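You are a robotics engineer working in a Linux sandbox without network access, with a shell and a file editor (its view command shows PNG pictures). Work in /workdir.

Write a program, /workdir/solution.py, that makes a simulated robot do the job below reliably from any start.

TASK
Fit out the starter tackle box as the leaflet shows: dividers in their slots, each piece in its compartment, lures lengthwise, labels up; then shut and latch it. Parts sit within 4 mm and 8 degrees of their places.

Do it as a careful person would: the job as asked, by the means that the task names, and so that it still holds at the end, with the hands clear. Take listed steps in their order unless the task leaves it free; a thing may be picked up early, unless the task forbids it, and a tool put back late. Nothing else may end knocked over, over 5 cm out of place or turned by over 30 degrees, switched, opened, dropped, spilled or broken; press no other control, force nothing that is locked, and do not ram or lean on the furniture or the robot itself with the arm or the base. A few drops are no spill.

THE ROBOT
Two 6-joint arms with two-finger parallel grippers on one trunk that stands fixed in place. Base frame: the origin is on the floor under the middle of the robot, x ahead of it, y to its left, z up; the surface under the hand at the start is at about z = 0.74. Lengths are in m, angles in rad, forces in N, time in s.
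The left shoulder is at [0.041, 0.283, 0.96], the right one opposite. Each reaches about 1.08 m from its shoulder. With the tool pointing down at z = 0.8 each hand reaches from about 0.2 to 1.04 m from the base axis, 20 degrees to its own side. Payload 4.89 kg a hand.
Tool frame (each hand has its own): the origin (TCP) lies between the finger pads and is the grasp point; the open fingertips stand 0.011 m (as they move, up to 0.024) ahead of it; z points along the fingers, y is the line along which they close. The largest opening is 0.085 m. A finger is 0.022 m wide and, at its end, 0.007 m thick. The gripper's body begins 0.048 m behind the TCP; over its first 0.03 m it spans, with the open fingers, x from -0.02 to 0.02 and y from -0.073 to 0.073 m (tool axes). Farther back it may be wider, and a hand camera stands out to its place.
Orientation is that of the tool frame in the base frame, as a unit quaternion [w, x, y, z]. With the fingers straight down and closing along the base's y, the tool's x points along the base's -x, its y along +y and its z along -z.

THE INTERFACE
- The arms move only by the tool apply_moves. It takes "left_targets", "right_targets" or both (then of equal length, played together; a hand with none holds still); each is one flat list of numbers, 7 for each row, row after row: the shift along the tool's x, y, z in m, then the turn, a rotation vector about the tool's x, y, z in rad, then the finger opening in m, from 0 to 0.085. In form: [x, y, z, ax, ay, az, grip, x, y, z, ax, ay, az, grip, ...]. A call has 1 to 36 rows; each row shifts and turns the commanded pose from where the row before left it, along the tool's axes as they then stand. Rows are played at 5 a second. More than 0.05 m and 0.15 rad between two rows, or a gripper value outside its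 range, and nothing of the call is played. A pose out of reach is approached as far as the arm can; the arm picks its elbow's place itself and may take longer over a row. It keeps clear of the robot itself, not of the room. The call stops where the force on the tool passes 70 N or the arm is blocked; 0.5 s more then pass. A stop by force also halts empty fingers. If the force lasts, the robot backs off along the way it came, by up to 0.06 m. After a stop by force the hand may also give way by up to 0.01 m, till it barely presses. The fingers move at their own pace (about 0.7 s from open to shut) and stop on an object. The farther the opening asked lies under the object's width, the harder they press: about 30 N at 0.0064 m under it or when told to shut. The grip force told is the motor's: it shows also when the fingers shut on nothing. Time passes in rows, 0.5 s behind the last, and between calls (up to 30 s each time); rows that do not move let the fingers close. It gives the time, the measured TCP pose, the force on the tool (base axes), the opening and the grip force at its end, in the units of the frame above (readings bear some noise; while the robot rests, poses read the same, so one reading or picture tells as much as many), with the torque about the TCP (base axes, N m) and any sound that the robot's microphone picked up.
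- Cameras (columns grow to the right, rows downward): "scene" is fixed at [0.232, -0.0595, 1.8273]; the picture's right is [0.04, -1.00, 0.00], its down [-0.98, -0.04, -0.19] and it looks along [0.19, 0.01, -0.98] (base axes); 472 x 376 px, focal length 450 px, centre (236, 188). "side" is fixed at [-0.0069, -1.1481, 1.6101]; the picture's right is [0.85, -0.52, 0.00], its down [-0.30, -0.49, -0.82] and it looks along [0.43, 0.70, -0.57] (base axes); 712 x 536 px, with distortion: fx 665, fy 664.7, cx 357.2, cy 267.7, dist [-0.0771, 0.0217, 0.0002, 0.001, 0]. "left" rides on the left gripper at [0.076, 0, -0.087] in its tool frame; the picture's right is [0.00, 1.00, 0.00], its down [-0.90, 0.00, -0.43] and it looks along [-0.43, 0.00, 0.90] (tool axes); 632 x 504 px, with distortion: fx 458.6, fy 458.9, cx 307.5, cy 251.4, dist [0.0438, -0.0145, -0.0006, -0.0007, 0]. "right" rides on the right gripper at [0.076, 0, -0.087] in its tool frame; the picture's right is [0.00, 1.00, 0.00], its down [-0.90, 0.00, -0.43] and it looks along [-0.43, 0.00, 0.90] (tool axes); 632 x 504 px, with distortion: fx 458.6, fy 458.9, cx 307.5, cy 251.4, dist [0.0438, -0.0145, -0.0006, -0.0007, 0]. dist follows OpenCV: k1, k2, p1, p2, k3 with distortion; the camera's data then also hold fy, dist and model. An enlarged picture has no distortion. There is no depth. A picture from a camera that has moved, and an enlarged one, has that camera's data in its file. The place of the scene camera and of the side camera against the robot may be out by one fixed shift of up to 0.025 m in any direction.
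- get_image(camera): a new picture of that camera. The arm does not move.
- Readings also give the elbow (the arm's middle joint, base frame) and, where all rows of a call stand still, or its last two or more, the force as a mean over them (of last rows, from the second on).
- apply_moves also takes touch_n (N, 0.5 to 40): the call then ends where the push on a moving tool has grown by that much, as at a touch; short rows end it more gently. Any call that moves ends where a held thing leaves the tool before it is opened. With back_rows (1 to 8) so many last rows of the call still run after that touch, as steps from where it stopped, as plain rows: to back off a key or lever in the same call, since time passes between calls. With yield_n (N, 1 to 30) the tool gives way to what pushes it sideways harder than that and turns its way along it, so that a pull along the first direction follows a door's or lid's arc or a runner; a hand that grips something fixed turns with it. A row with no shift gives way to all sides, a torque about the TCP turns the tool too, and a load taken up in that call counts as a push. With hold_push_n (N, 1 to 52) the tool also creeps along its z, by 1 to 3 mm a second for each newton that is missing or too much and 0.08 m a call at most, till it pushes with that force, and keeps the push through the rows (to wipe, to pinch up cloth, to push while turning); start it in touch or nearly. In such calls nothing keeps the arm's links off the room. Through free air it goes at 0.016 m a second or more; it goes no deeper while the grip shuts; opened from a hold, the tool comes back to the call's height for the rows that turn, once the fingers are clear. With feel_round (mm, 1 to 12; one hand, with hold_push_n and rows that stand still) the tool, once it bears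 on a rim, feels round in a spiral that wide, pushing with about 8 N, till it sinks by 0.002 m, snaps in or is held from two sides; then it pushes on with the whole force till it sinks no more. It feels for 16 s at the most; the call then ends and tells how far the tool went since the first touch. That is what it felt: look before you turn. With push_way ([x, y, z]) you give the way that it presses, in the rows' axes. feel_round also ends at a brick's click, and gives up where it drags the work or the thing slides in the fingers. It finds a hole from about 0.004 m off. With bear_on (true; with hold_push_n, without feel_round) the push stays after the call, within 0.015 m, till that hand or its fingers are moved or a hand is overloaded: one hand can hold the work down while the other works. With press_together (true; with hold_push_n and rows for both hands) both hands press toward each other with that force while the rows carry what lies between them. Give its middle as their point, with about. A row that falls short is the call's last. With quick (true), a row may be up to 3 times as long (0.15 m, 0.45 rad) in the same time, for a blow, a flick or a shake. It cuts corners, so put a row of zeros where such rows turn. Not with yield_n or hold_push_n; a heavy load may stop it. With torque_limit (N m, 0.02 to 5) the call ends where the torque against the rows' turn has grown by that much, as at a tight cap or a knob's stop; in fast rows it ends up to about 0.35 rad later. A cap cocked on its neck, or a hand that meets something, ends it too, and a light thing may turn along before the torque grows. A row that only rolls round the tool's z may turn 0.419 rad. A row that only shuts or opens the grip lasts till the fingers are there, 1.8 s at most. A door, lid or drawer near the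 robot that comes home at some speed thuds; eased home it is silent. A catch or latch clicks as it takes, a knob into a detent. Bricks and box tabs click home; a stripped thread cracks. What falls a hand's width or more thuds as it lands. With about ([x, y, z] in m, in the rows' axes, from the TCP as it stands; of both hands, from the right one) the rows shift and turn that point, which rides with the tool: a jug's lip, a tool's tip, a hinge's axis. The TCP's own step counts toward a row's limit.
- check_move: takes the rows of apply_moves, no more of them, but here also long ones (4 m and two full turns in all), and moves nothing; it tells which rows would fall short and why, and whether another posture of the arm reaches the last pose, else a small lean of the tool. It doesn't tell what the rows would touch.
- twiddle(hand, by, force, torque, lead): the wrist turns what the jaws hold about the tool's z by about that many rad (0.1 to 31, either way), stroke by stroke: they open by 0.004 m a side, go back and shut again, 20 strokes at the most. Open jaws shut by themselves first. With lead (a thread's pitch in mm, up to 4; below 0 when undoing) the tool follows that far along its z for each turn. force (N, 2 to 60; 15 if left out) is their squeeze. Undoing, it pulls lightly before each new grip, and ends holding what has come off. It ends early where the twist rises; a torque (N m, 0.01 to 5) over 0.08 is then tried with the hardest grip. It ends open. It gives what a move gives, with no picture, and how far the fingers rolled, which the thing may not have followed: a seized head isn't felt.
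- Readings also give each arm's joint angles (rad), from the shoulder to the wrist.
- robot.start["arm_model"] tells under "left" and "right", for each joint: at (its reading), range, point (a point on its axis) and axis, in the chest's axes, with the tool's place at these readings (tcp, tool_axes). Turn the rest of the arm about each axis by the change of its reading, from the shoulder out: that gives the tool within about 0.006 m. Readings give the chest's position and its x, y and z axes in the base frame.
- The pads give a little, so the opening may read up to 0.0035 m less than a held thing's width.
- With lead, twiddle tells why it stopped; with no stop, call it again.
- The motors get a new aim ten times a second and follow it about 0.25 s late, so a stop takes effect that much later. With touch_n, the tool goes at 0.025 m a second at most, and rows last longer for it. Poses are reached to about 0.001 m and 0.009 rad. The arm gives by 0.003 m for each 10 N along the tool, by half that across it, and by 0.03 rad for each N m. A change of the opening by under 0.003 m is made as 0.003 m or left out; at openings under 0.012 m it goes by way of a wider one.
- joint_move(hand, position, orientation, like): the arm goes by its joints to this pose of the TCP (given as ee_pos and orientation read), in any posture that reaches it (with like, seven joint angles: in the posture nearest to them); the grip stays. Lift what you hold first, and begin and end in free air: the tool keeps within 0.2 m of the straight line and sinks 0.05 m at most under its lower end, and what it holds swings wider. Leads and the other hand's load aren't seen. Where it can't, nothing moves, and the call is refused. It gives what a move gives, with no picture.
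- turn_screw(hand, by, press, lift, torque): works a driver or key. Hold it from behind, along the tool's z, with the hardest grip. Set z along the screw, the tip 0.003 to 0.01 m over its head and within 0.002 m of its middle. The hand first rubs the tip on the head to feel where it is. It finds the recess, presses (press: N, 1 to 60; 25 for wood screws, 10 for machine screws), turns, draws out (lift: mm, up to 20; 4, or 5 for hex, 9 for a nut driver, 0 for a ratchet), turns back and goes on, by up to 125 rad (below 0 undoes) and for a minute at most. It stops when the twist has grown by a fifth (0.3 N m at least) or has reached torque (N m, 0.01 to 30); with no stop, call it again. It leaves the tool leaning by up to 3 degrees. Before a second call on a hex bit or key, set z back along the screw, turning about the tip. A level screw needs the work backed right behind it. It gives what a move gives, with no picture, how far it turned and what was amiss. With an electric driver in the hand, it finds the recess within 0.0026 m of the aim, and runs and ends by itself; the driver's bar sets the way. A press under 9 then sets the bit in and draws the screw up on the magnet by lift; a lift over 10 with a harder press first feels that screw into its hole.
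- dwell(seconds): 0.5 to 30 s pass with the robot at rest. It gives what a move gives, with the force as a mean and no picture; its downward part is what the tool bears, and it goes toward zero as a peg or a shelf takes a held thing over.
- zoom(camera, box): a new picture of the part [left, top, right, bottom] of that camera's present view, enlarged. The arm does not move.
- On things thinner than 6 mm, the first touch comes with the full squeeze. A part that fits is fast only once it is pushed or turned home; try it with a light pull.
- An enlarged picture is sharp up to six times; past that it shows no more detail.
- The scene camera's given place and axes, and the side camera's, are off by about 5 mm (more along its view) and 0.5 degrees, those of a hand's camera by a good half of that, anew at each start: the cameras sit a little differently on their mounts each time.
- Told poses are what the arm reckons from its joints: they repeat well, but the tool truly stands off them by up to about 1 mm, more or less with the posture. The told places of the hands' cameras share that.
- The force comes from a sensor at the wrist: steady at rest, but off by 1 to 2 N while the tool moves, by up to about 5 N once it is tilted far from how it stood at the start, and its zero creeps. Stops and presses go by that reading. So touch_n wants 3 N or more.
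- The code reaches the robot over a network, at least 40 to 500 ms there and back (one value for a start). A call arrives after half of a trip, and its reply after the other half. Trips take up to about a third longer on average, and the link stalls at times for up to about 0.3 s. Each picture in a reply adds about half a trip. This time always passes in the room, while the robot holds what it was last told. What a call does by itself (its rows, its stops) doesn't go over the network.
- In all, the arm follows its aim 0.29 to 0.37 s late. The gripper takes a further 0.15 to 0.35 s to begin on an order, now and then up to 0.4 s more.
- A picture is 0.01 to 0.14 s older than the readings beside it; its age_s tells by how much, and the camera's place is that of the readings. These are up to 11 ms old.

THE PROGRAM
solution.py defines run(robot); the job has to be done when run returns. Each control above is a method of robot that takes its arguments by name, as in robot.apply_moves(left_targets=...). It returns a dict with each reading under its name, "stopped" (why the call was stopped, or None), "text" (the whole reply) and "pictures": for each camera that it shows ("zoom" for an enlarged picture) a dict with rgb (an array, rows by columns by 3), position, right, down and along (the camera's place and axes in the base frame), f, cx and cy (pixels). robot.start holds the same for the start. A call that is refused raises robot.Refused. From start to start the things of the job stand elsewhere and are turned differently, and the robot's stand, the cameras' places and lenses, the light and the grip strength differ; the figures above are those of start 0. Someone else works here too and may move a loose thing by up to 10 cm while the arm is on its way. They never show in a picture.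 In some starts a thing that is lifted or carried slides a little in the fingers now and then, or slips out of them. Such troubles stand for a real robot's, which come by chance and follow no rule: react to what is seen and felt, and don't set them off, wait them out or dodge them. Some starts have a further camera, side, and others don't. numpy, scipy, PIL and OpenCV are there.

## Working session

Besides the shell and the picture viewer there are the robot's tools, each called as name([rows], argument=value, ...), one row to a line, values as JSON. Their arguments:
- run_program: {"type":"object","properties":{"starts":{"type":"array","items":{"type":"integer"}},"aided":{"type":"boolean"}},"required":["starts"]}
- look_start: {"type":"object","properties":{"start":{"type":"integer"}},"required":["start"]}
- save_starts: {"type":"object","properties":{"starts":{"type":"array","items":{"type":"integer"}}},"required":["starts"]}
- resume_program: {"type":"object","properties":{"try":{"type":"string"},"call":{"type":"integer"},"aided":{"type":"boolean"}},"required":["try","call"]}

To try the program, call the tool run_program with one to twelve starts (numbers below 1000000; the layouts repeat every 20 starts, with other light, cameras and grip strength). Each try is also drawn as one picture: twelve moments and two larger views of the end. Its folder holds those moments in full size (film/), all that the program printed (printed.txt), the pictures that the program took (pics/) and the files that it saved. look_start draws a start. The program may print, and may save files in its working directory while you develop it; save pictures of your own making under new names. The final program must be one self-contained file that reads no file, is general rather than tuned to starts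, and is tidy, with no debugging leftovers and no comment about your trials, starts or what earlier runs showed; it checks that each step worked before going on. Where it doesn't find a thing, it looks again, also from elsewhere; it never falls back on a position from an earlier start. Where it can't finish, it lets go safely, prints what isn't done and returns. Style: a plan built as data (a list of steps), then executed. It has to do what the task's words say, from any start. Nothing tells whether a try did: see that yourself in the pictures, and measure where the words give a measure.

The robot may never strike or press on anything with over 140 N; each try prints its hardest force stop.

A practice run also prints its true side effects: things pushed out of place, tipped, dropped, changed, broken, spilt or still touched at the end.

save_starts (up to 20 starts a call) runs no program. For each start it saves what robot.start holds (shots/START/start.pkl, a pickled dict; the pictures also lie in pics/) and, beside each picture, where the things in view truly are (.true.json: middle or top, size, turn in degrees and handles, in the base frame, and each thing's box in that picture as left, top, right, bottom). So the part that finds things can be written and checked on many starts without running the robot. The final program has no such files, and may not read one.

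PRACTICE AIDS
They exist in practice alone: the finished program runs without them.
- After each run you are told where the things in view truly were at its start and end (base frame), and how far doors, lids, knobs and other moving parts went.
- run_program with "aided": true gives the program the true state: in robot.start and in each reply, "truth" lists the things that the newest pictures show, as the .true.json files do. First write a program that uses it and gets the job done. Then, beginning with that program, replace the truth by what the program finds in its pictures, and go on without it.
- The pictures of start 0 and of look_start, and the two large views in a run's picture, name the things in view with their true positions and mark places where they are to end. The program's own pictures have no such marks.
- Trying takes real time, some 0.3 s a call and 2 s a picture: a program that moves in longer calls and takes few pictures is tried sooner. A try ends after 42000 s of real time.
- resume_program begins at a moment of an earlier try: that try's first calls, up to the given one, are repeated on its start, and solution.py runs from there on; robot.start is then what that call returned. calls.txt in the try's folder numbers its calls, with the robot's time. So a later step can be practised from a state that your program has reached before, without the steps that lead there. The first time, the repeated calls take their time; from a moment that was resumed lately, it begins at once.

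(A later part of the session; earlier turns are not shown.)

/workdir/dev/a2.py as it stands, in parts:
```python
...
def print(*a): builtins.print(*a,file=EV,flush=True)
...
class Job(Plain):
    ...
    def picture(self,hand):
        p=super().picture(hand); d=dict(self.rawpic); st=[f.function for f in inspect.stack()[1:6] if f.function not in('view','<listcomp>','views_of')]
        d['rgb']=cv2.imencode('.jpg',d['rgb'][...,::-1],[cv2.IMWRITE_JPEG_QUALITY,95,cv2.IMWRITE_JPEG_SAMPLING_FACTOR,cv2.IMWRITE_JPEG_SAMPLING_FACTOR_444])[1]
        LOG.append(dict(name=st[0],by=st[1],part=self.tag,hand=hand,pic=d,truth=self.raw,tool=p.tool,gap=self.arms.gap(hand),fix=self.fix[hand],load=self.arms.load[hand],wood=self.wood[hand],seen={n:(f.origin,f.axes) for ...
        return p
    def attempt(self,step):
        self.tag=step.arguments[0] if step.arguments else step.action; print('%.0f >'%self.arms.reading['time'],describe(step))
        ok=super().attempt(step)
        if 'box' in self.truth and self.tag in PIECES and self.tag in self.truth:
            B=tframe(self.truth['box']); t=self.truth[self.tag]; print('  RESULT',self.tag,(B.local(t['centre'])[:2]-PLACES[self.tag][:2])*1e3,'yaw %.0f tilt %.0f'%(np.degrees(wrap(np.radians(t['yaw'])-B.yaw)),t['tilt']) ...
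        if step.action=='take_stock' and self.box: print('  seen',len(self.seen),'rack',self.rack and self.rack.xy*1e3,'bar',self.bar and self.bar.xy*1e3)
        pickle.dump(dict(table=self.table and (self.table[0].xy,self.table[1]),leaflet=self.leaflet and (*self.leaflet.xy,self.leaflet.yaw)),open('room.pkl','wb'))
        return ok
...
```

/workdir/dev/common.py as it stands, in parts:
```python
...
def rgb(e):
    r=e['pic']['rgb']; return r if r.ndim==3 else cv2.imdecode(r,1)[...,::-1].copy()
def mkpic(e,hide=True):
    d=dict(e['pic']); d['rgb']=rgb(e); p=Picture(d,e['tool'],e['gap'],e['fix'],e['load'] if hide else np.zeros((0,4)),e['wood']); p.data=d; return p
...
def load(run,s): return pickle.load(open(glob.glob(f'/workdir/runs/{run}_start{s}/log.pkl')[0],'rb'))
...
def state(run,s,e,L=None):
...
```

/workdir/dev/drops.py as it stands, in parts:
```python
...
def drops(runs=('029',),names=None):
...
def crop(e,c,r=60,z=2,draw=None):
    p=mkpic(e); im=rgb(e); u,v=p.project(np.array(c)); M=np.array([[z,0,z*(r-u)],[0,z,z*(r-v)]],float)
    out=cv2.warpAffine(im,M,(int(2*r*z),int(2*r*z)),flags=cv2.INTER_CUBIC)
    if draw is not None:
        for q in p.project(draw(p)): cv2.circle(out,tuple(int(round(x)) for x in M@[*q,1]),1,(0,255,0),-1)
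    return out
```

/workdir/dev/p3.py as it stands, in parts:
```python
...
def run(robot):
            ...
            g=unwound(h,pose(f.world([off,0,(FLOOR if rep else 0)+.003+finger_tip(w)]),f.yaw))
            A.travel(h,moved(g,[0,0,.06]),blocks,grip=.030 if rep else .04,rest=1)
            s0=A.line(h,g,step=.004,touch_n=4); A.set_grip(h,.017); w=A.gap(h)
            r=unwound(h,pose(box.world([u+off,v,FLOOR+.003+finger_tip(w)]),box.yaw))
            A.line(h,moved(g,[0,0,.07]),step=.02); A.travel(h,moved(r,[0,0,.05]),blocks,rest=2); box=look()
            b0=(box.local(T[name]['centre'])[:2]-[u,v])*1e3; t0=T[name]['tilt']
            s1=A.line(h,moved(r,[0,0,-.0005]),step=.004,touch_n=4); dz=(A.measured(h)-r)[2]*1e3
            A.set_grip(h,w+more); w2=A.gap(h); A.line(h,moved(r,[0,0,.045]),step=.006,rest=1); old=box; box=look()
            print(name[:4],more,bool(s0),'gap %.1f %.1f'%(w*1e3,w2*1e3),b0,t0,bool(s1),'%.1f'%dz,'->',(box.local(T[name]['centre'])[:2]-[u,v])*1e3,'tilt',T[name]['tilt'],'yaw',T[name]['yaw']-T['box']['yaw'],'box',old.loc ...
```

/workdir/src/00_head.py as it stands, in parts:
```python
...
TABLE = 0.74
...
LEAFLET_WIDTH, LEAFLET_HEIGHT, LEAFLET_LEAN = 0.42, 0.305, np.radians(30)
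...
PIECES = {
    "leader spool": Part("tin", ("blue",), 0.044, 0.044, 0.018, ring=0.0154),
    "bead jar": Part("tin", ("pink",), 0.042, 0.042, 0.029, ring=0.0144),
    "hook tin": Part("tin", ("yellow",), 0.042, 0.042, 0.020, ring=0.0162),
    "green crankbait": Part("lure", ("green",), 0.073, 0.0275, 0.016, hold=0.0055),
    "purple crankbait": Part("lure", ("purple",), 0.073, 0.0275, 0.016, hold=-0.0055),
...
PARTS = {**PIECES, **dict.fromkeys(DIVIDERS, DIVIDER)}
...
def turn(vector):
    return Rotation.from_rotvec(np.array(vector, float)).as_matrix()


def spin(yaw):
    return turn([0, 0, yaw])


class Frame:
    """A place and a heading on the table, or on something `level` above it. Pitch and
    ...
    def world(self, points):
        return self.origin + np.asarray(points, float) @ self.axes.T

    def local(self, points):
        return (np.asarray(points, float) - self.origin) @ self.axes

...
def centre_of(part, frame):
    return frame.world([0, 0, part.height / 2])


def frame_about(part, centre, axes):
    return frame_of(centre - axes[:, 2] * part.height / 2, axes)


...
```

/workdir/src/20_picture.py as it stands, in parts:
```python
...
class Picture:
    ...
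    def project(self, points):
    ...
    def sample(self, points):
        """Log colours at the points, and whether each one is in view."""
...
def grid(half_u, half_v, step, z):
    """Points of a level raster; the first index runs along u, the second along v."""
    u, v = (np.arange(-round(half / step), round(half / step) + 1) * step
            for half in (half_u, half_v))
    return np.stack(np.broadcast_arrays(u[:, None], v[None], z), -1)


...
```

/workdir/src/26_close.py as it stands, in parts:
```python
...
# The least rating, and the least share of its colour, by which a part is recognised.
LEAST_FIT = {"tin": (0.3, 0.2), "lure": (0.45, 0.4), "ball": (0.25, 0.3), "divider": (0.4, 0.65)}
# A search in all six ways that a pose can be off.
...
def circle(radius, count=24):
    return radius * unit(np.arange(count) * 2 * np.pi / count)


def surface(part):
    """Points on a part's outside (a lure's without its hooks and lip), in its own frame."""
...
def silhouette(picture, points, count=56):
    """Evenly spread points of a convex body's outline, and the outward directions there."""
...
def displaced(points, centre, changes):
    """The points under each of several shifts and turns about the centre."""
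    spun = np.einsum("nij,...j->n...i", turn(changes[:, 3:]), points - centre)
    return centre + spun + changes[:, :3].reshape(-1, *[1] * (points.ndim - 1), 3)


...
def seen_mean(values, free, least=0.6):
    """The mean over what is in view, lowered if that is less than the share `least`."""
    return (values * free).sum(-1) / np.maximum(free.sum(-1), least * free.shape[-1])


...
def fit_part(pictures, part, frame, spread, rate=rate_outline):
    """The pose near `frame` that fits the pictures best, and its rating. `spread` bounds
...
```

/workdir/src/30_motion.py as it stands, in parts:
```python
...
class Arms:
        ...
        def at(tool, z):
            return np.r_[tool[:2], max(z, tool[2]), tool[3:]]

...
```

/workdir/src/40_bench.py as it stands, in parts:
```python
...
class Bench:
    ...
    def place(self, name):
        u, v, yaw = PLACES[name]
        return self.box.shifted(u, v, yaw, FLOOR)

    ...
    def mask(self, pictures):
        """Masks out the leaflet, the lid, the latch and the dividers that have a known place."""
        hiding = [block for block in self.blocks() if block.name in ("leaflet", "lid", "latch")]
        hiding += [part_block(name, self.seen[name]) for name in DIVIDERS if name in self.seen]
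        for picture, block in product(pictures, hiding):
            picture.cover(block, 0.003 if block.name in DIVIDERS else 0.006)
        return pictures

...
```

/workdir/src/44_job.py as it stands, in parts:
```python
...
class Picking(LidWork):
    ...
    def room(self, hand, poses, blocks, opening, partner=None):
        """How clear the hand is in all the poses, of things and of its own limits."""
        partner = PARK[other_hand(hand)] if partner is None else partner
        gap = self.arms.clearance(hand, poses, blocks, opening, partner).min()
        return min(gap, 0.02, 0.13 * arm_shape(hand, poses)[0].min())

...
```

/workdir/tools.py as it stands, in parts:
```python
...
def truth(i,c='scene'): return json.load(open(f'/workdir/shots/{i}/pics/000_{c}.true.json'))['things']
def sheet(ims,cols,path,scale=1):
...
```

View /workdir/v/a.png

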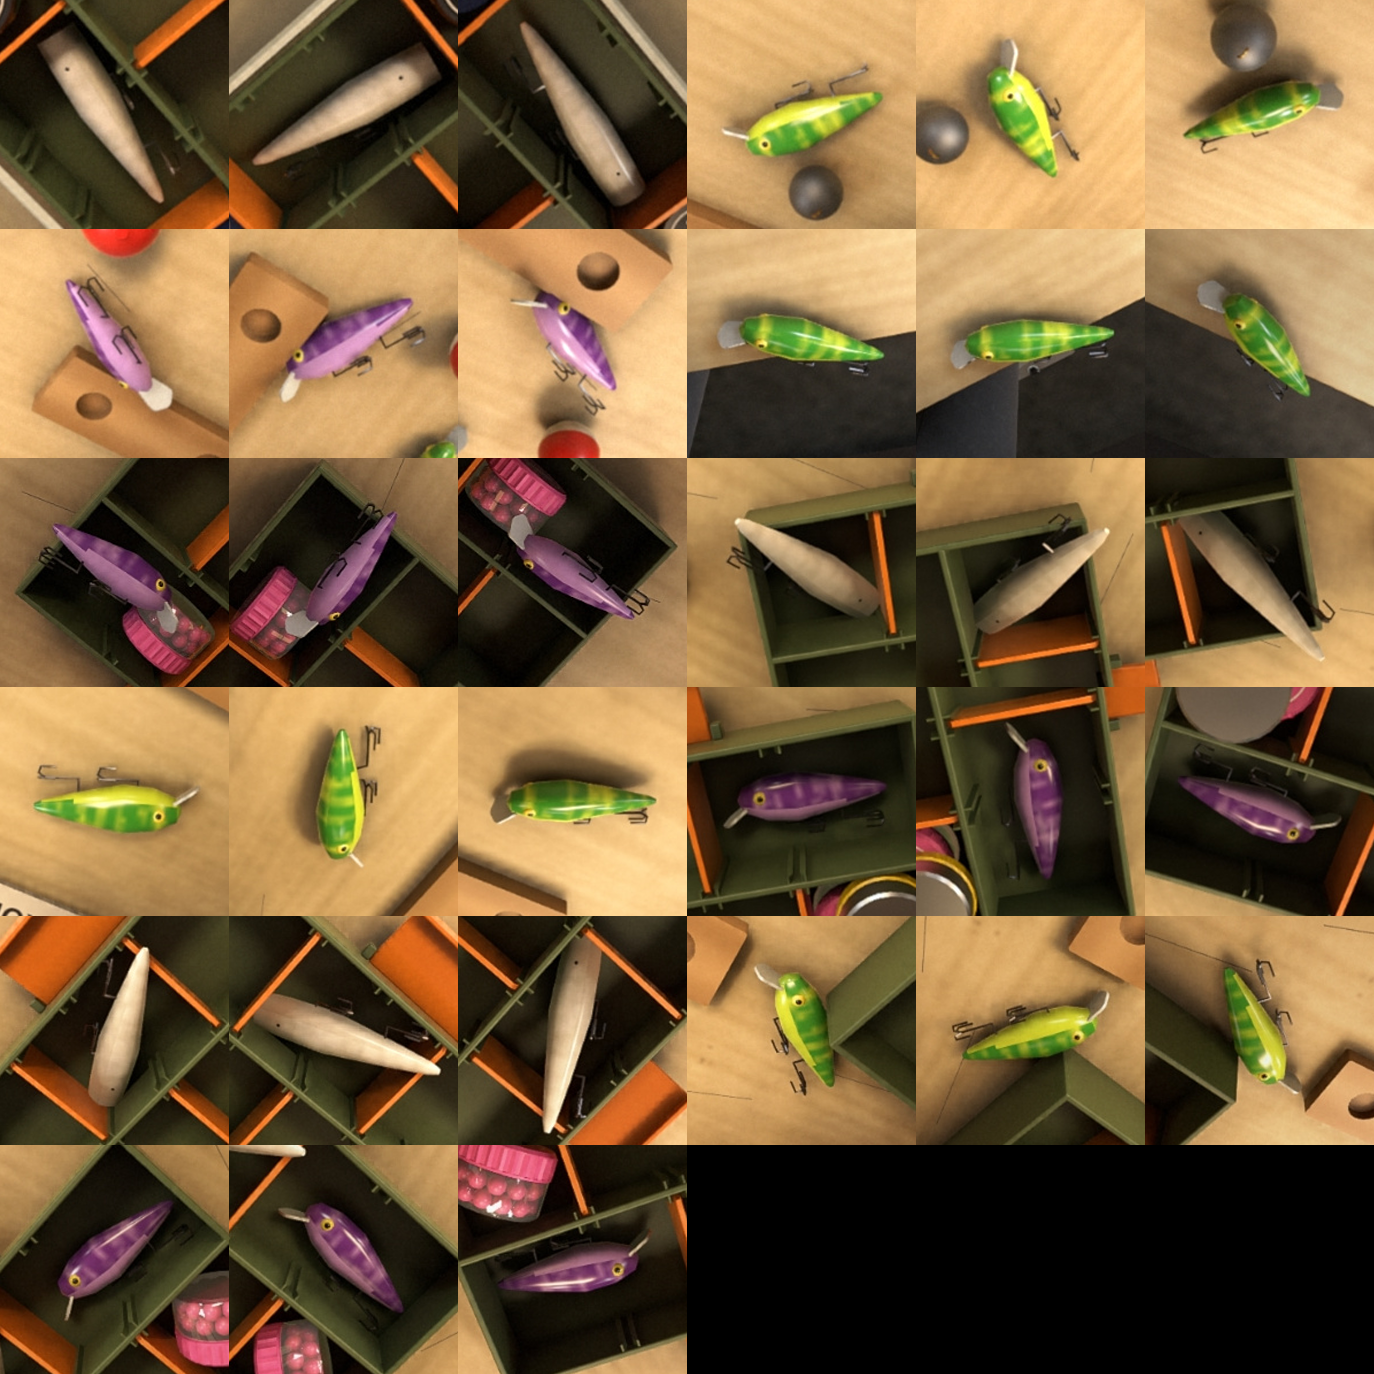

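```bash
cd /workdir; cat src/30_motion.py | sed -n 1,150p
```

```text
# ---------------------------------------------------------------- motion

NO_LOAD = np.zeros((0, 4))


class Arms:
    """Moves the hands through tool poses and keeps track of where they were told to be."""

    def __init__(self, robot):
        self.robot, self.reading = robot, robot.start
        self.aim = {hand: self.measured(hand) for hand in HANDS}
        self.grip = {hand: min(0.085, self.gap(hand)) for hand in HANDS}
        self.load = dict.fromkeys(HANDS, NO_LOAD)

    def measured(self, hand):
        w, x, y, z = self.reading[hand + "_orientation"]
        axes = Rotation.from_quat([x, y, z, w]).as_matrix()
        return unwound(hand, pose_of(self.reading[hand + "_ee_pos"], axes))

    def gap(self, hand):
        return max(0.0, self.reading[hand + "_finger_gap"])

    def holds(self, hand):
        return self.gap(hand) > 0.0012 and self.reading[hand + "_finger_force"] > 6

    def force(self, hand):
        return np.array(self.reading[hand + "_wrist_force"])

    def shape(self, hand, poses, opening=None):
        """Room to the arm's limits, and the balls of the links and of the hand with its load."""
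        room, _, links = arm_shape(hand, poses)
        opening = max(self.gap(hand), self.grip[hand]) if opening is None else opening
        return room, links, placed(np.r_[hand_shape(opening), self.load[hand]], poses)

    def clearance(self, hand, poses, blocks, opening=None, partner=None):
        """Least distance, for each pose, to the blocks and to the other arm (at `partner`,
        if given); negative where the pose is out of reach."""
        poses = np.atleast_2d(poses)
        other = other_hand(hand)
        room, links, tool = self.shape(hand, poses, opening)
        balls = np.concatenate([links, tool], 1)
        partner = self.aim[other] if partner is None else partner
        others = np.concatenate(self.shape(other, partner[None])[1:], 1)[0]
        gaps = [gap_to_block(balls, block) for block in blocks]
        gaps.append(gap_between(balls[:, balls[0, :, 3] > 0.006], others[others[:, 3] > 0.006]))
        gaps.append(gap_between(tool[:, :7], links[:, :14]) - 0.01)
        gaps.append(tool[..., 0].min(1) - 0.19)
        return np.where(room > 0, np.min(gaps, axis=0), room - 0.1)

    def play(self, paths, grips=None, rest=0, **options):
        """Plays the hands' poses, a row each, then `rest` still rows. A grip is one opening
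        or one for each pose. Tells why it stopped, if it did."""
        count = max(len(path) for path in paths.values()) + rest
        rows = {}
        for hand, path in paths.items():
            track = np.array([self.aim[hand], *path, *[path[-1]] * (count - len(path))])
            axes = tool_axes(track)
            shifts = np.einsum("nji,nj->ni", axes[:-1], np.diff(track[:, :3], axis=0))
            turns = Rotation.from_matrix(axes[:-1].transpose(0, 2, 1) @ axes[1:]).as_rotvec()
            openings = np.atleast_1d((grips or {}).get(hand, self.grip[hand]))
            self.grip[hand] = float(openings[-1])
            rows[hand] = np.c_[shifts, turns, np.pad(openings, (0, count - len(openings)), "edge")]
        for first in range(0, count, 36):
            targets = {hand + "_targets": rows[hand][first:first + 36].ravel().tolist()
                       for hand in rows}
            self.reading = self.robot.apply_moves(**targets, **options)
            if self.reading["stopped"]:
                break
        for hand, path in paths.items():
            self.settle(hand, path[-1])
        return self.reading["stopped"]

    def settle(self, hand, goal):
        """After a stop, or short of the goal, the aim is where the tool has got to."""
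        here = self.measured(hand)
        here[5] = goal[5] + wrap(here[5] - goal[5]) if abs(wrap(here[5] - goal[5])) < 1 else here[5]
        pressing = np.linalg.norm(self.force(hand)) > 4 and not self.reading["stopped"]
        self.aim[hand] = np.array(goal)
        if self.reading["stopped"] or np.linalg.norm((here - goal)[:3]) > (0.015 if pressing else 0.003):
            self.aim[hand][:3] = here[:3]
        if np.linalg.norm((here - goal)[3:]) > (0.1 if pressing else 0.02):
            self.aim[hand][3:] = here[3:]

    def line(self, hand, *goals, step=0.048, swing=0.145, grip=None, rest=0, **options):
        """Straight through the goals. Tells why it stopped, if it did."""
        path = between([self.aim[hand], *goals], step, swing)
        return self.play({hand: path}, None if grip is None else {hand: grip}, rest, **options)

    def set_grip(self, hand, opening):
        self.line(hand, self.aim[hand], grip=float(np.clip(opening, 0, 0.085)))

    def rise(self, hand, height, **options):
        return self.line(hand, moved(self.aim[hand], [0, 0, height]), **options)

    def feel_in(self, hand):
        """Presses down and feels round until what the hand holds sinks in."""
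        still = [0, 0, 0, 0, 0, 0, self.grip[hand]]
        self.reading = self.robot.apply_moves(**{hand + "_targets": still * 2}, hold_push_n=8, feel_round=3,
                                              push_way=(-tool_axes(self.aim[hand])[2]).tolist())
        self.aim[hand][:3] = self.measured(hand)[:3]

    def route(self, hand, goal, blocks, opening=None, partner=None):
        """The shortest of some simple ways to the goal that keeps clear of everything."""
        start, goal = self.aim[hand], unwound(hand, goal)
        ends = self.clearance(hand, np.array([start, goal]), blocks, opening, partner)
        if ends[1] < 0:
            return None

        def at(tool, z):
            return np.r_[tool[:2], max(z, tool[2]), tool[3:]]

        def upright(tool):
            return np.r_[tool[:3], 0, 0, tool[5]]

        ways = [[start, goal]]
        for z in (0.88, 0.93, 0.98, 1.04, 1.10, 1.16):
            a, b = at(start, z), at(goal, z)
            ways += [[start, a, b, goal], [start, a, goal], [start, b, goal]]
            for x, y in product((0.42, 0.58), (-0.1, -0.3)):
                hub = np.r_[x, y * mirror(hand)[1], z, 0, 0]
                ways += [[start, a, np.r_[hub, (a[5] + b[5]) / 2], b, goal],
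                         [start, a, np.r_[hub, a[5]], np.r_[hub, b[5]], b, goal]]
            a, b = backed(start, 0.06), backed(goal, 0.06)
            ways.append([start, a, at(upright(a), z), at(upright(b), z), b, goal])
        ways.sort(key=lambda way: len(between(way)))
        for wanted in (0.03, 0.012, 0.005):
            for way in ways:
                track = between(way, 0.02, 0.1)
                near = np.linalg.norm((track[:, None] - [start, goal]) * [1, 1, 1, 0.1, 0.1, 0.1],
                                      axis=2)
                need = np.minimum(wanted, (ends - 0.002 + 0.15 * near).min(1))
                if (self.clearance(hand, track, blocks, opening, partner) >= need).all():
                    return way
        return None

    def travel(self, hand, goal, blocks, grip=None, rest=1):
        opening = max(self.gap(hand), grip or 0)
        way = self.route(hand, goal, blocks, opening)
        if way is None:
            raise Trouble(f"no clear way for the {hand} hand")
        stopped = self.line(hand, *way[1:], grip=grip, rest=rest)
        if stopped or np.linalg.norm((self.aim[hand] - way[-1])[:3]) > 0.02:
            raise Trouble(f"the {hand} hand did not get there: {stopped}")


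def other_hand(hand):
    return HANDS[hand == "left"]
```

```bash
cd /workdir; sed -n 45,139p src/10_kin.py; sed -n 1,101p src/24_survey.py | grep -A32 "def find_part"
```

```text
             for a, b, radius, count in links for t in np.linspace(0, 1, count)]
    return room, roll, np.stack(balls, 1)


def hand_shape(opening):
    """Balls (x, y, z, radius) in the tool frame that cover the gripper and its camera."""
    half, tip = opening / 2, finger_tip(opening)
    balls = [(0, 0, -0.085, 0.038), (0.079, 0, -0.097, 0.030), (0.052, 0, -0.115, 0.022),
             (-0.044, 0, -0.096, 0.030)]
    balls += [(0, 0, z, 0.043) for z in (-0.125, -0.160, -0.195)]
    balls += [(0, 0, z, 0.052) for z in (-0.230, -0.265)]
    for s in (-1, 1):
        knuckle = np.array([0, s * (half + 0.019), tip - 0.052, 0.013])
        crank = np.array([0, s * 0.056, -0.064 - 0.28 * opening, 0.016])
        balls += [knuckle + (crank - knuckle) * t for t in (0, 0.35, 0.7, 1)]
        balls += [(x, s * (half + 0.004), tip - z, 0.0045)
                  for x in (-0.007, 0.007) for z in (0.0045, 0.013, 0.021, 0.031)]
        balls += [(0, s * (half + 0.007), tip - z, 0.007) for z in (0.011, 0.021, 0.031)]
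    return np.array(balls)


def placed(balls, poses):
    centres = poses[:, None, :3] + np.einsum("nij,kj->nki", tool_axes(poses), balls[:, :3])
    return np.dstack([centres, np.broadcast_to(balls[:, 3], centres.shape[:2])])


def gap_to_block(balls, block):
    over = abs((balls[..., :3] - block.centre) @ block.axes) - block.half
    distance = np.linalg.norm(np.maximum(over, 0), axis=-1) + np.minimum(over.max(-1), 0)
    return (distance - balls[..., 3]).min(-1)


def gap_between(balls, others):
    distance = np.linalg.norm(balls[..., None, :3] - others[..., None, :, :3], axis=-1)
    return (distance - balls[..., None, 3] - others[..., None, :, 3]).min((-1, -2))


def unwound(hand, tool):
    """The same pose with its yaw counted so that the wrist need not pass its stop."""
    flip = mirror(hand)[1]
    roll = arm_shape(hand, tool[None])[1][0]
    heading = flip * (np.arctan2(flip * tool[1] - BASE[1], tool[0] - BASE[0]) - 0.25 - roll)
    return np.r_[tool[:5], heading + wrap(tool[5] - heading)]


def looking_at(point, distance, yaw, pitch=0.0):
    """The pose that aims the hand's camera at a point, `pitch` off the vertical."""
    tool = pose([0, 0, 0], yaw, (CAMERA_PITCH - pitch) * unit(yaw))
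    axes = tool_axes(tool)
    along = axes @ [-np.sin(CAMERA_PITCH), 0, np.cos(CAMERA_PITCH)]
    return moved(tool, np.asarray(point) - distance * along - axes @ CAMERA_AT)


def upright_block(name, frame, low, high):
    low, high = np.array(low), np.array(high)
    return Block(name, frame.world((low + high) / 2), frame.axes, (high - low) / 2)


def lid_point(angle, u, along, above=0.0):
    """Box coordinates of a point `along` from the hinge and `above` the lid's middle plane."""
    c, s = np.cos(angle), np.sin(angle)
    return np.array([u, HINGE[0] - along * c + above * s, HINGE[1] + along * s + above * c])


def box_blocks(box, lid_angle):
    return [upright_block("box", box, [*-BOX_HALF - 0.002, 0], [*BOX_HALF + 0.002, RIM]),
            upright_block("latch", box, [-0.030, -0.129, 0], [0.030, -0.09, 0.032]),
            Block("lid", box.world(lid_point(lid_angle, 0, TAB_LENGTH / 2 + 0.008)),
                  box.axes @ turn([-lid_angle, 0, 0]), np.array([0.113, TAB_LENGTH / 2 - 0.008, 0.004]))]


def wall_blocks(box):
    """The box's walls one by one, for fingers that reach inside."""
    half_u, half_v = BOX_HALF - WALL / 2
    walls = [([-half_u, v], [half_u, v]) for v in (-half_v, -0.0305, 0.0305, half_v)]
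    walls += [([u, -half_v], [u, half_v]) for u in (-half_u, half_u)]
    return [upright_block("wall", box, [*np.array(a) - WALL / 2, 0], [*np.array(b) + WALL / 2, RIM])
            for a, b in walls]


def leaflet_blocks(leaflet):
    """The sloping sheet, and the stand behind it in steps."""
    half, slope = LEAFLET_WIDTH / 2, turn([0, LEAFLET_LEAN, 0])
    sheet = Block("leaflet", leaflet.world(slope @ [0.004, 0, LEAFLET_HEIGHT / 2]), leaflet.axes @ slope,
                  np.array([0.006, half, LEAFLET_HEIGHT / 2]))
    return [sheet] + [upright_block("leaflet", leaflet, [z * np.tan(LEAFLET_LEAN), -half, 0], [0.17, half, z])
                      for z in (0.04, 0.10, 0.18, 0.26)]


def room_blocks(near_edge):
    room, far_edge = Frame(0, 0, 0), near_edge + TABLE_DEPTH
    return [upright_block("table", room, [near_edge, -2, -0.5], [2, 2, 0]),
            upright_block("shelf", room, [far_edge, -2, -0.5], [3, 2, 2])]


def find_part(chart, part):
    if part is DIVIDER:
        return chart.match([(GLARING.colours, 0.015, patch(0.008, 0.008), 1.0)])
    half = np.array([part.length, part.width]) * ((0.42, 0.36) if part.kind == "lure" else 0.5)
    model = [(part.colours, 0.015, oval_band(*half, -1, -0.001), 1.0),
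             (part.colours, 0.015, oval_band(*half, 0.006, 0.016), -1.5)]
    return chart.match(model, np.arange(0, np.pi, 0.15) if part.kind == "lure" else (0.0,))
```

```bash
cd /workdir; ls v | grep -i -E "leaf|lf" ; cat > v/a.py <<'E'
exec(open('dev/common.py').read())
best=None
for run,s in (('029',211),('029',212),('029',213),('029',214)):
    L=load(run,s); room=pickle.load(open(f'runs/{run}_start{s}/room.pkl','rb')); F=Frame(*room['leaflet']); sl=turn([0,LEAFLET_LEAN,0])
    y,z=np.meshgrid(np.linspace(.21,-.21,1000),np.linspace(.305,0,726)); P=F.world(np.dstack([0*y,y,z])@sl.T)
    for e in L[::2]:
        p=mkpic(e); q=p.project(P[::80,::100]); ok=((q>0)&(q<[632,504])).all(-1)&((P[::80,::100]-p.position)@p.axes[:,2]>.05)
        a=cv2.contourArea(cv2.convexHull(np.clip(q.reshape(-1,2),0,[632,504]).astype(np.float32)))*ok.mean()**3
        if best is None or a>best[0]: best=a,cv2.remap(rgb(e),p.project(P).astype(np.float32),None,cv2.INTER_CUBIC)
tools.sheet([best[1]],1,'v/a.png')
E
python v/a.py; grep -i -E "tin|spool" shots/0/pics/000_scene.true.json | head -5; python -c "
import tools
for t in tools.truth(0):
    if 'tin' in t['name'] or 'box' in t['name']: print(t)"
```

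```text
{"time_s": 0.0, "things": [{"name": "starter tackle box", "centre": [0.495, -0.094, 0.76], "size": [0.225, 0.186, 0.04], "yaw": -110.0, "tilt": 0, "foot_top_z": [0.74, 0.78], "box": [196, 115, 310, 219]}, {"name": "divider", "centre": [0.53, 0.255, 0.762], "size": [0.002, 0.057, 0.035], "yaw": -90.0, "tilt": 0, "foot_top_z": [0.745, 0.78], "box": [110, 135, 116, 160]}, {"name": "divider", "centre": [0.53, 0.221, 0.762], "size": [0.002, 0.057, 0.035], "yaw": -90.0, "tilt": 0, "foot_top_z": [0.745, 0.78], "box": [124, 135, 129, 160]}, {"name": "divider", "centre": [0.53, 0.187, 0.762], "size": [0.002, 0.057, 0.035], "yaw": -90.0, "tilt": 0, "foot_top_z": [0.745, 0.78], "box": [138, 136, 143, 161]}, {"name": "divider", "centre": [0.53, 0.153, 0.762], "size": [0.002, 0.057, 0.035], "yaw": -90.0, "tilt": 0, "foot_top_z": [0.745, 0.78], "box": [152, 136, 156, 161]}, {"name": "divider", "centre": [0.53, 0.119, 0.762], "size": [0.002, 0.057, 0.035], "yaw": -90.0, "tilt": 0, "foot_top_z": [0.745, 0.78], "box": [166, 137, 170, 162]}, {"name": "divider", "centre": [0.53, 0.085, 0.762], "size": [0.002, 0.057, 0.035], "yaw": -90.0, "tilt": 0, "foot_top_z": [0.745, 0.78], "box": [180, 137, 183, 162]}, {"name": "leader spool", "centre": [0.417, 0.203, 0.749], "size": [0.044, 0.044, 0.018], "yaw": 67.0, "tilt": 0, "foot_top_z": [0.74, 0.758], "box": [122, 184, 141, 203]}, {"name": "popper", "centre": [0.588, -0.505, 0.749], "size": [0.092, 0.026, 0.019], "yaw": 14.0, "tilt": 0, "foot_top_z": [0.74, 0.759], "box": [406, 120, 425, 156]}, {"name": "split shot tin", "centre": [0.385, 0.097, 0.75], "size": [0.042, 0.042, 0.02], "yaw": -139.0, "tilt": 0, "foot_top_z": [0.74, 0.76], "box": [165, 199, 182, 217]}, {"name": "bead jar", "centre": [0.615, 0.186, 0.754], "size": [0.042, 0.042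, 0.029], "yaw": -73.0, "tilt": 0, "foot_top_z": [0.74, 0.769], "box": [135, 108, 153, 126]}, {"name": "bobber", "centre": [0.614, -0.281, 0.756], "size": [0.031, 0.029, 0.031], "yaw": -121.0, "tilt": 0, "foot_top_z": [0.74, 0.771], "box": [321, 118, 334, 130]}, {"name": "crankbait", "centre": [0.452, -0.296, 0.748], "size": [0.073, 0.028, 0.016], "yaw": 112.0, "tilt": 0, "foot_top_z": [0.74, 0.756], "box": [318, 177, 347, 195]}, {"name": "crankbait", "centre": [0.313, -0.195, 0.748], "size": [0.073, 0.028, 0.016], "yaw": -27.0, "tilt": 0, "foot_top_z": [0.74, 0.756], "box": [283, 230, 302, 257]}, {"name": "cannonball sinker", "centre": [0.465, -0.431, 0.753], "size": [0.026, 0.025, 0.026], "yaw": -106.0, "tilt": 0, "foot_top_z": [0.74, 0.766], "box": [383, 179, 394, 190]}, {"name": "hook tin", "centre": [0.305, 0.007, 0.75], "size": [0.042, 0.042, 0.02], "yaw": -106.0, "tilt": 0, "foot_top_z": [0.74, 0.76], "box": [200, 233, 217, 251]}]}
{'name': 'starter tackle box', 'centre': [0.495, -0.094, 0.76], 'size': [0.225, 0.186, 0.04], 'yaw': -110.0, 'tilt': 0, 'foot_top_z': [0.74, 0.78], 'box': [196, 115, 310, 219]}
{'name': 'split shot tin', 'centre': [0.385, 0.097, 0.75], 'size': [0.042, 0.042, 0.02], 'yaw': -139.0, 'tilt': 0, 'foot_top_z': [0.74, 0.76], 'box': [165, 199, 182, 217]}
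{'name': 'hook tin', 'centre': [0.305, 0.007, 0.75], 'size': [0.042, 0.042, 0.02], 'yaw': -106.0, 'tilt': 0, 'foot_top_z': [0.74, 0.76], 'box': [200, 233, 217, 251]}
```

View /workdir/v/a.png

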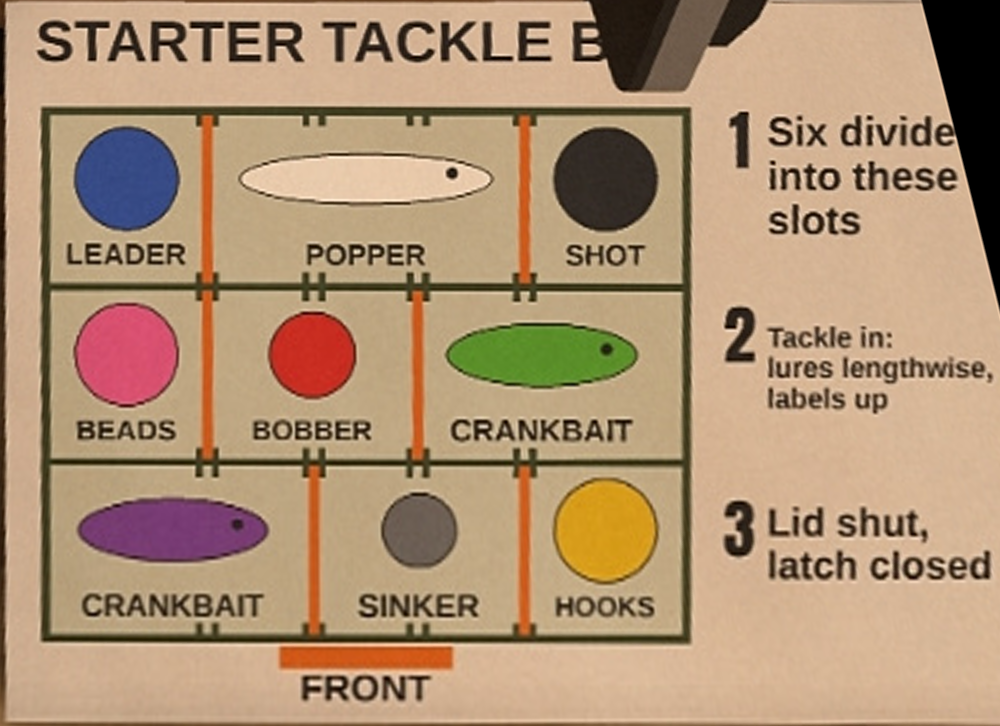

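```bash
cd /workdir; cp -r src v/src_029; sed -i 's/"divider": (0.4, 0.65)}/"divider": (0.4, 0.45)}/' src/26_close.py; sed -n 1,68p src/24_survey.py; cat > v/tin.py <<'E'
SEAMS={'leader spool':((.022,0),(.022,.0025),(.022,.0155),(.022,.018)),'bead jar':((.020,0),(.021,.020),(.021,.029)),
 'hook tin':((.020,0),(.021,.013),(.021,.020)),'split shot tin':((.020,0),(.021,.013),(.021,.020))}
def edges_of(picture, part, frame):
    """Points on the edges that a tin or ball shows to a picture, and the directions across them."""
    if part.kind == "ball":
        return silhouette(picture, frame.world(surface(part)))
    radial = np.tile(np.c_[circle(1, 28), np.zeros(28)], (len(part.rims), 1))
    radii, heights = np.repeat(part.rims, 28, axis=0).T
    points = radial * radii[:, None] + heights[:, None] * [0, 0, 1]
    sight = frame.local(picture.position) - points
    shown = ((sight * radial).sum(1) > 0) | (heights == (part.height if sight[0, 2] > 0 else 0))
    across = np.cross(np.cross([0, 0, 1], radial), sight)[shown] @ frame.axes.T
    return frame.world(points[shown]), across / np.linalg.norm(across, axis=1, keepdims=True)

def rate_edges(picture, part, frame, changes, reach):
    points, across = edges_of(picture, part, frame)
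    along = np.cross(across, points - picture.position)
    along /= np.linalg.norm(along, axis=1, keepdims=True)
    probes = points + reach * np.array([across, -across, along, -along])
    colours, free = picture.sample(displaced(probes, centre_of(part, frame), changes))
    steps = np.linalg.norm(colours[:, ::2] - colours[:, 1::2], axis=-1)
    return seen_mean((steps[:, 0] - steps[:, 1]) / (steps.sum(1) + 0.3), free.all(1), 0.75)

def edge_field(picture):
    slopes = cv2.Sobel(picture.logs, -1, 1, 0) + 1j * cv2.Sobel(picture.logs, -1, 0, 1)
    field = (slopes ** 2).sum(-1) / ((abs(slopes) ** 2).sum(-1) + 0.5) * cv2.erode(picture.free, None, iterations=2)
    return [cv2.pyrDown(cv2.GaussianBlur(part.astype(np.float32), (0, 0), 1.5)) for part in (field.real, field.imag)]

def edge_votes(picture, field, part, frame, centres):
    points, across = edges_of(picture, part, frame)
    pixels = picture.project(points)
    way = (picture.project(points + 1e-4 * across) - pixels) @ [1, 1j]
    cells = np.clip(np.round((pixels - picture.project(centre_of(part, frame))) / 2).astype(int) + 40, 0, 80)
    kernel = np.zeros((81, 81), complex)
    np.add.at(kernel, tuple(cells.T[::-1]), (way / abs(way)) ** 2 / len(way))
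    votes = cv2.filter2D(field[0], -1, kernel.real,borderType=cv2.BORDER_CONSTANT) + cv2.filter2D(field[1], -1, kernel.imag,borderType=cv2.BORDER_CONSTANT)
    return cv2.remap(votes, centres, None, cv2.INTER_LINEAR)

def attitudes(part):
    if part.kind == "ball":
        return [np.eye(3)]
    return [spin(yaw) @ turn([0, tilt, 0]) for tilt in np.arange(7) * np.pi / 6
            for yaw in np.linspace(0, 2 * np.pi, max(1, round(16 * np.sin(tilt))), endpoint=False)]

def candidates(pictures, part, place, count=12):
    centres = np.stack([place.world(grid(0.08, 0.08, 0.002, z - place.level)).reshape(-1,3) for z in np.arange(0.009, 0.06, 0.003)])
    views = [(picture, edge_field(picture), (picture.project(centres) / 2).astype(np.float32)) for picture in pictures]
    out=[]
    for axes in attitudes(part):
        middle = frame_about(part, place.world([0, 0, 0.025 - place.level]), axes)
        votes = np.mean([edge_votes(picture, field, part, middle, pixels) for picture, field, pixels in views], axis=0)
        votes[centres[...,2]-TABLE < (surface(part)-[0,0,part.height/2]).dot(axes[2]).max()-.003]=0
        if TAKEN is not None:
            for c in TAKEN: votes[np.linalg.norm(centres-c,axis=-1)<.016]=0
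        out.append((votes.max(), frame_about(part, centres.reshape(-1, 3)[votes.argmax()], axes)))
    out.sort(key=lambda x:-x[0])
    return out[:count]
TAKEN=None
E
cat > v/a.py <<'E'
exec(open('dev/drops.py').read())
Part=namedtuple('Part',Part._fields+('rims',))
exec(open('v/tin.py').read())
ims=[]; rng=np.random.default_rng(1)
for run,s,n,E,t,L in drops(names=[n for n in PIECES if PIECES[n].kind!='lure']):
    part=Part(*PIECES[n],SEAMS.get(n)); job=state(run,s,E[0],L); job.seen.pop(n,None)
    P=job.mask([mkpic(e) for e in E]); c=np.array(t['centre']); t0=time.time()
    TAKEN=[centre_of(PARTS[k],f) for k,f in job.seen.items() if k in PIECES]
    C=candidates(P,part,Frame(*c[:2]+rng.uniform(-.04,.04,2),0),6); t1=time.time()
    for p in P: p.hides=job.hidden
    F=[fit_part(P,part,f,[.005]*3+[.3]*3,rate_edges) for _,f in C]; k=int(np.argmax([r for _,r in F])); f,r=F[k]
    print(s,n,t['tilt'],'votes',np.array([v for v,_ in C]),'err0 %.0f'%(np.linalg.norm(centre_of(part,C[0][1])-c)*1e3),'| k',k,np.array([r for _,r in F]),(centre_of(part,f)-c)*1e3,'tilt %.0f'%np.degrees(np.arccos(f.axes[2,2])),'%.1f %.1f'%(t1-t0,time.time()-t1),flush=True)
    ims+=[crop(e,c,70,1.25,lambda p:edges_of(p,part,f)[0]) for e in E[:2]]
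tools.sheet(ims,8,'v/a.png')
E
python v/a.py
```

```text
# ---------------------------------------------------------------- finding things from afar

class Chart:
    """Several pictures laid together as a plan of the table."""

    def __init__(self, pictures, centre=(0.65, -0.05), half=(0.50, 0.75), step=0.003):
        self.pictures, self.step = pictures, step
        self.points = Frame(*centre, 0).world(grid(*half, step, 0))
        self.wanted = np.ones(self.points.shape[:2], bool)
        self.levels = {}

    def layer(self, colours, height):
        """How much of the colours shows at a height, and how well each place is seen."""
        if height not in self.levels:
            self.levels[height] = [p.tones(self.points + [0, 0, height]) for p in self.pictures]
        views = self.levels[height]
        count = sum(free.astype(np.float32) for _, free in views)
        total = sum(likeness(tones, *np.atleast_1d(colours)) * free for tones, free in views)
        return total / np.maximum(count, 1), np.minimum(count, 1)

    def match(self, model, yaws=(0.0,)):
        """The best place for a model, and its score. The model is a list of
        (colour, height, points, weight); unseen points count for nothing."""
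        layers = [self.layer(colour, height) for colour, height, _, _ in model]
        best = (None, -np.inf)
        for yaw in yaws:
            score = 0
            for (share, _), (_, _, points, weight) in zip(layers, model):
                cells = np.round(points @ spin(yaw)[:2, :2].T / self.step).astype(int)
                reach = abs(cells).max()
                kernel = np.zeros((2 * reach + 1,) * 2, np.float32)
                np.add.at(kernel, tuple((cells + reach).T), weight / len(cells))
                score = score + cv2.filter2D(share, -1, kernel, borderType=cv2.BORDER_CONSTANT)
            score = np.where(self.wanted, score, -1)
            index = np.unravel_index(score.argmax(), score.shape)
            if score[index] > best[1]:
                best = Frame(*self.points[index][:2], yaw), float(score[index])
        return best

    def rule_out(self, frame, half):
        self.wanted &= ~Frame(*frame.xy, frame.yaw).covers(self.points, half)


def patch(half_u, half_v, centre=(0.0, 0.0)):
    return grid(half_u, half_v, 0.001, 0)[..., :2].reshape(-1, 2) + centre


def oval_band(half_u, half_v, inner, outer):
    """Points between two ovals, `inner` and `outer` wider than the given one."""
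    points = patch(half_u + outer, half_v + outer)
    inside = [np.hypot(*(points / (np.array([half_u, half_v]) + max(more, 1e-4 - half_v))).T) <= 1
              for more in (inner, outer)]
    return points[inside[1] & ~inside[0]]


def frame_band(half, inner, outer):
    points = patch(*(half + outer))
    return points[(abs(points) > half + inner).any(1)]


def find_table(chart):
    """The middle of the table top, and half its size."""
    wood, seen = chart.layer("wood", 0.0)
    x, y = chart.points[:, 0, 0], chart.points[0, :, 1]
    middle = abs(y) < 0.45
    near = x[np.argmax(wood[:, middle].sum(1) > 0.4 * np.maximum(seen[:, middle].sum(1), 20))]
    front = (x > near) & (x < near + 0.3)
    across = y[wood[front].mean(0) > 0.3]
211 leader spool 0 votes [0.36 0.36 0.29 0.29 0.29 0.29] err0 4 | k 1 [0.54 0.54 0.54 0.54 0.42 0.42] [ 0.09 -0.4   0.73] tilt 180 3.2 7.6
211 split shot tin 0 votes [0.36 0.34 0.33 0.32 0.32 0.32] err0 5 | k 0 [0.43 0.39 0.32 0.34 0.35 0.4 ] [ 0.57  0.98 -1.39] tilt 9 3.1 6.7
211 bead jar 180 votes [0.2  0.18 0.15 0.15 0.14 0.14] err0 3 | k 0 [0.29 0.26 0.2  0.18 0.17 0.16] [ 0.68 -1.33  0.42] tilt 178 3.3 6.0
211 hook tin 180 votes [0.32 0.31 0.3  0.3  0.29 0.29] err0 4 | k 3 [0.44 0.42 0.47 0.51 0.49 0.43] [ 0.4   0.38 -1.58] tilt 12 2.8 6.1
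212 leader spool 90 votes [0.32 0.31 0.31 0.31 0.3  0.3 ] err0 6 | k 0 [0.51 0.25 0.25 0.51 0.28 0.28] [ 0.51 -0.01 -1.3 ] tilt 90 3.0 7.7
212 split shot tin 180 votes [0.49 0.46 0.45 0.45 0.44 0.42] err0 10 | k 4 [0.59 0.59 0.63 0.6  0.64 0.62] [ 0.83 -0.72 -1.11] tilt 10 2.8 6.1
212 bead jar 90 votes [0.25 0.23 0.21 0.21 0.21 0.2 ] err0 72 | k 0 [0.24 0.21 0.21 0.23 0.21 0.22] [-56.15 -39.8    6.56] tilt 13 2.8 6.5
212 hook tin 0 votes [0.45 0.43 0.35 0.34 0.33 0.33] err0 1 | k 1 [0.41 0.47 0.42 0.41 0.45 0.4 ] [-0.19  0.27  0.28] tilt 2 2.6 6.1
213 leader spool 0 votes [0.38 0.38 0.29 0.29 0.28 0.28] err0 1 | k 0 [0.57 0.57 0.48 0.48 0.48 0.48] [-1.14 -0.34  0.08] tilt 1 3.1 7.6
213 split shot tin 90 votes [0.21 0.2  0.2  0.2  0.2  0.19] err0 77 | k 2 [0.19 0.25 0.41 0.18 0.2  0.17] [-1.   -1.93 -1.01] tilt 88 2.9 5.9
213 bead jar 0 votes [0.5  0.47 0.42 0.42 0.41 0.39] err0 2 | k 1 [0.63 0.68 0.59 0.58 0.58 0.63] [-0.95 -1.04  1.97] tilt 178 2.9 6.2
213 hook tin 180 votes [0.55 0.5  0.48 0.45 0.45 0.43] err0 4 | k 5 [0.5  0.57 0.46 0.49 0.49 0.57] [-1.35 -1.25 -1.07] tilt 178 2.9 6.1
214 leader spool 90 votes [0.43 0.43 0.34 0.34 0.33 0.33] err0 5 | k 0 [0.52 0.52 0.34 0.34 0.36 0.36] [-0.82 -0.53  0.71] tilt 90 2.9 7.9
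214 split shot tin 90 votes [0.25 0.23 0.23 0.23 0.22 0.21] err0 22 | k 0 [0.35 0.26 0.32 0.22 0.25 0.26] [ -2.13 -16.6    1.03] tilt 84 2.9 6.9
214 bead jar 90 votes [0.34 0.33 0.31 0.3  0.3  0.3 ] err0 81 | k 0 [0.47 0.35 0.45 0.31 0.36 0.32] [16.   75.4   4.95] tilt 89 2.8 6.4
214 hook tin 180 votes [0.52 0.44 0.44 0.44 0.37 0.37] err0 2 | k 0 [0.53 0.46 0.43 0.43 0.39 0.45] [-0.08 -1.04 -0.05] tilt 177 3.3 6.7<string>:50: UserWarning: Gimbal lock detected. Setting third angle to zero since it is not possible to uniquely determine all angles.
<string>:55: UserWarning: Gimbal lock detected. Setting third angle to zero since it is not possible to uniquely determine all angles.
```

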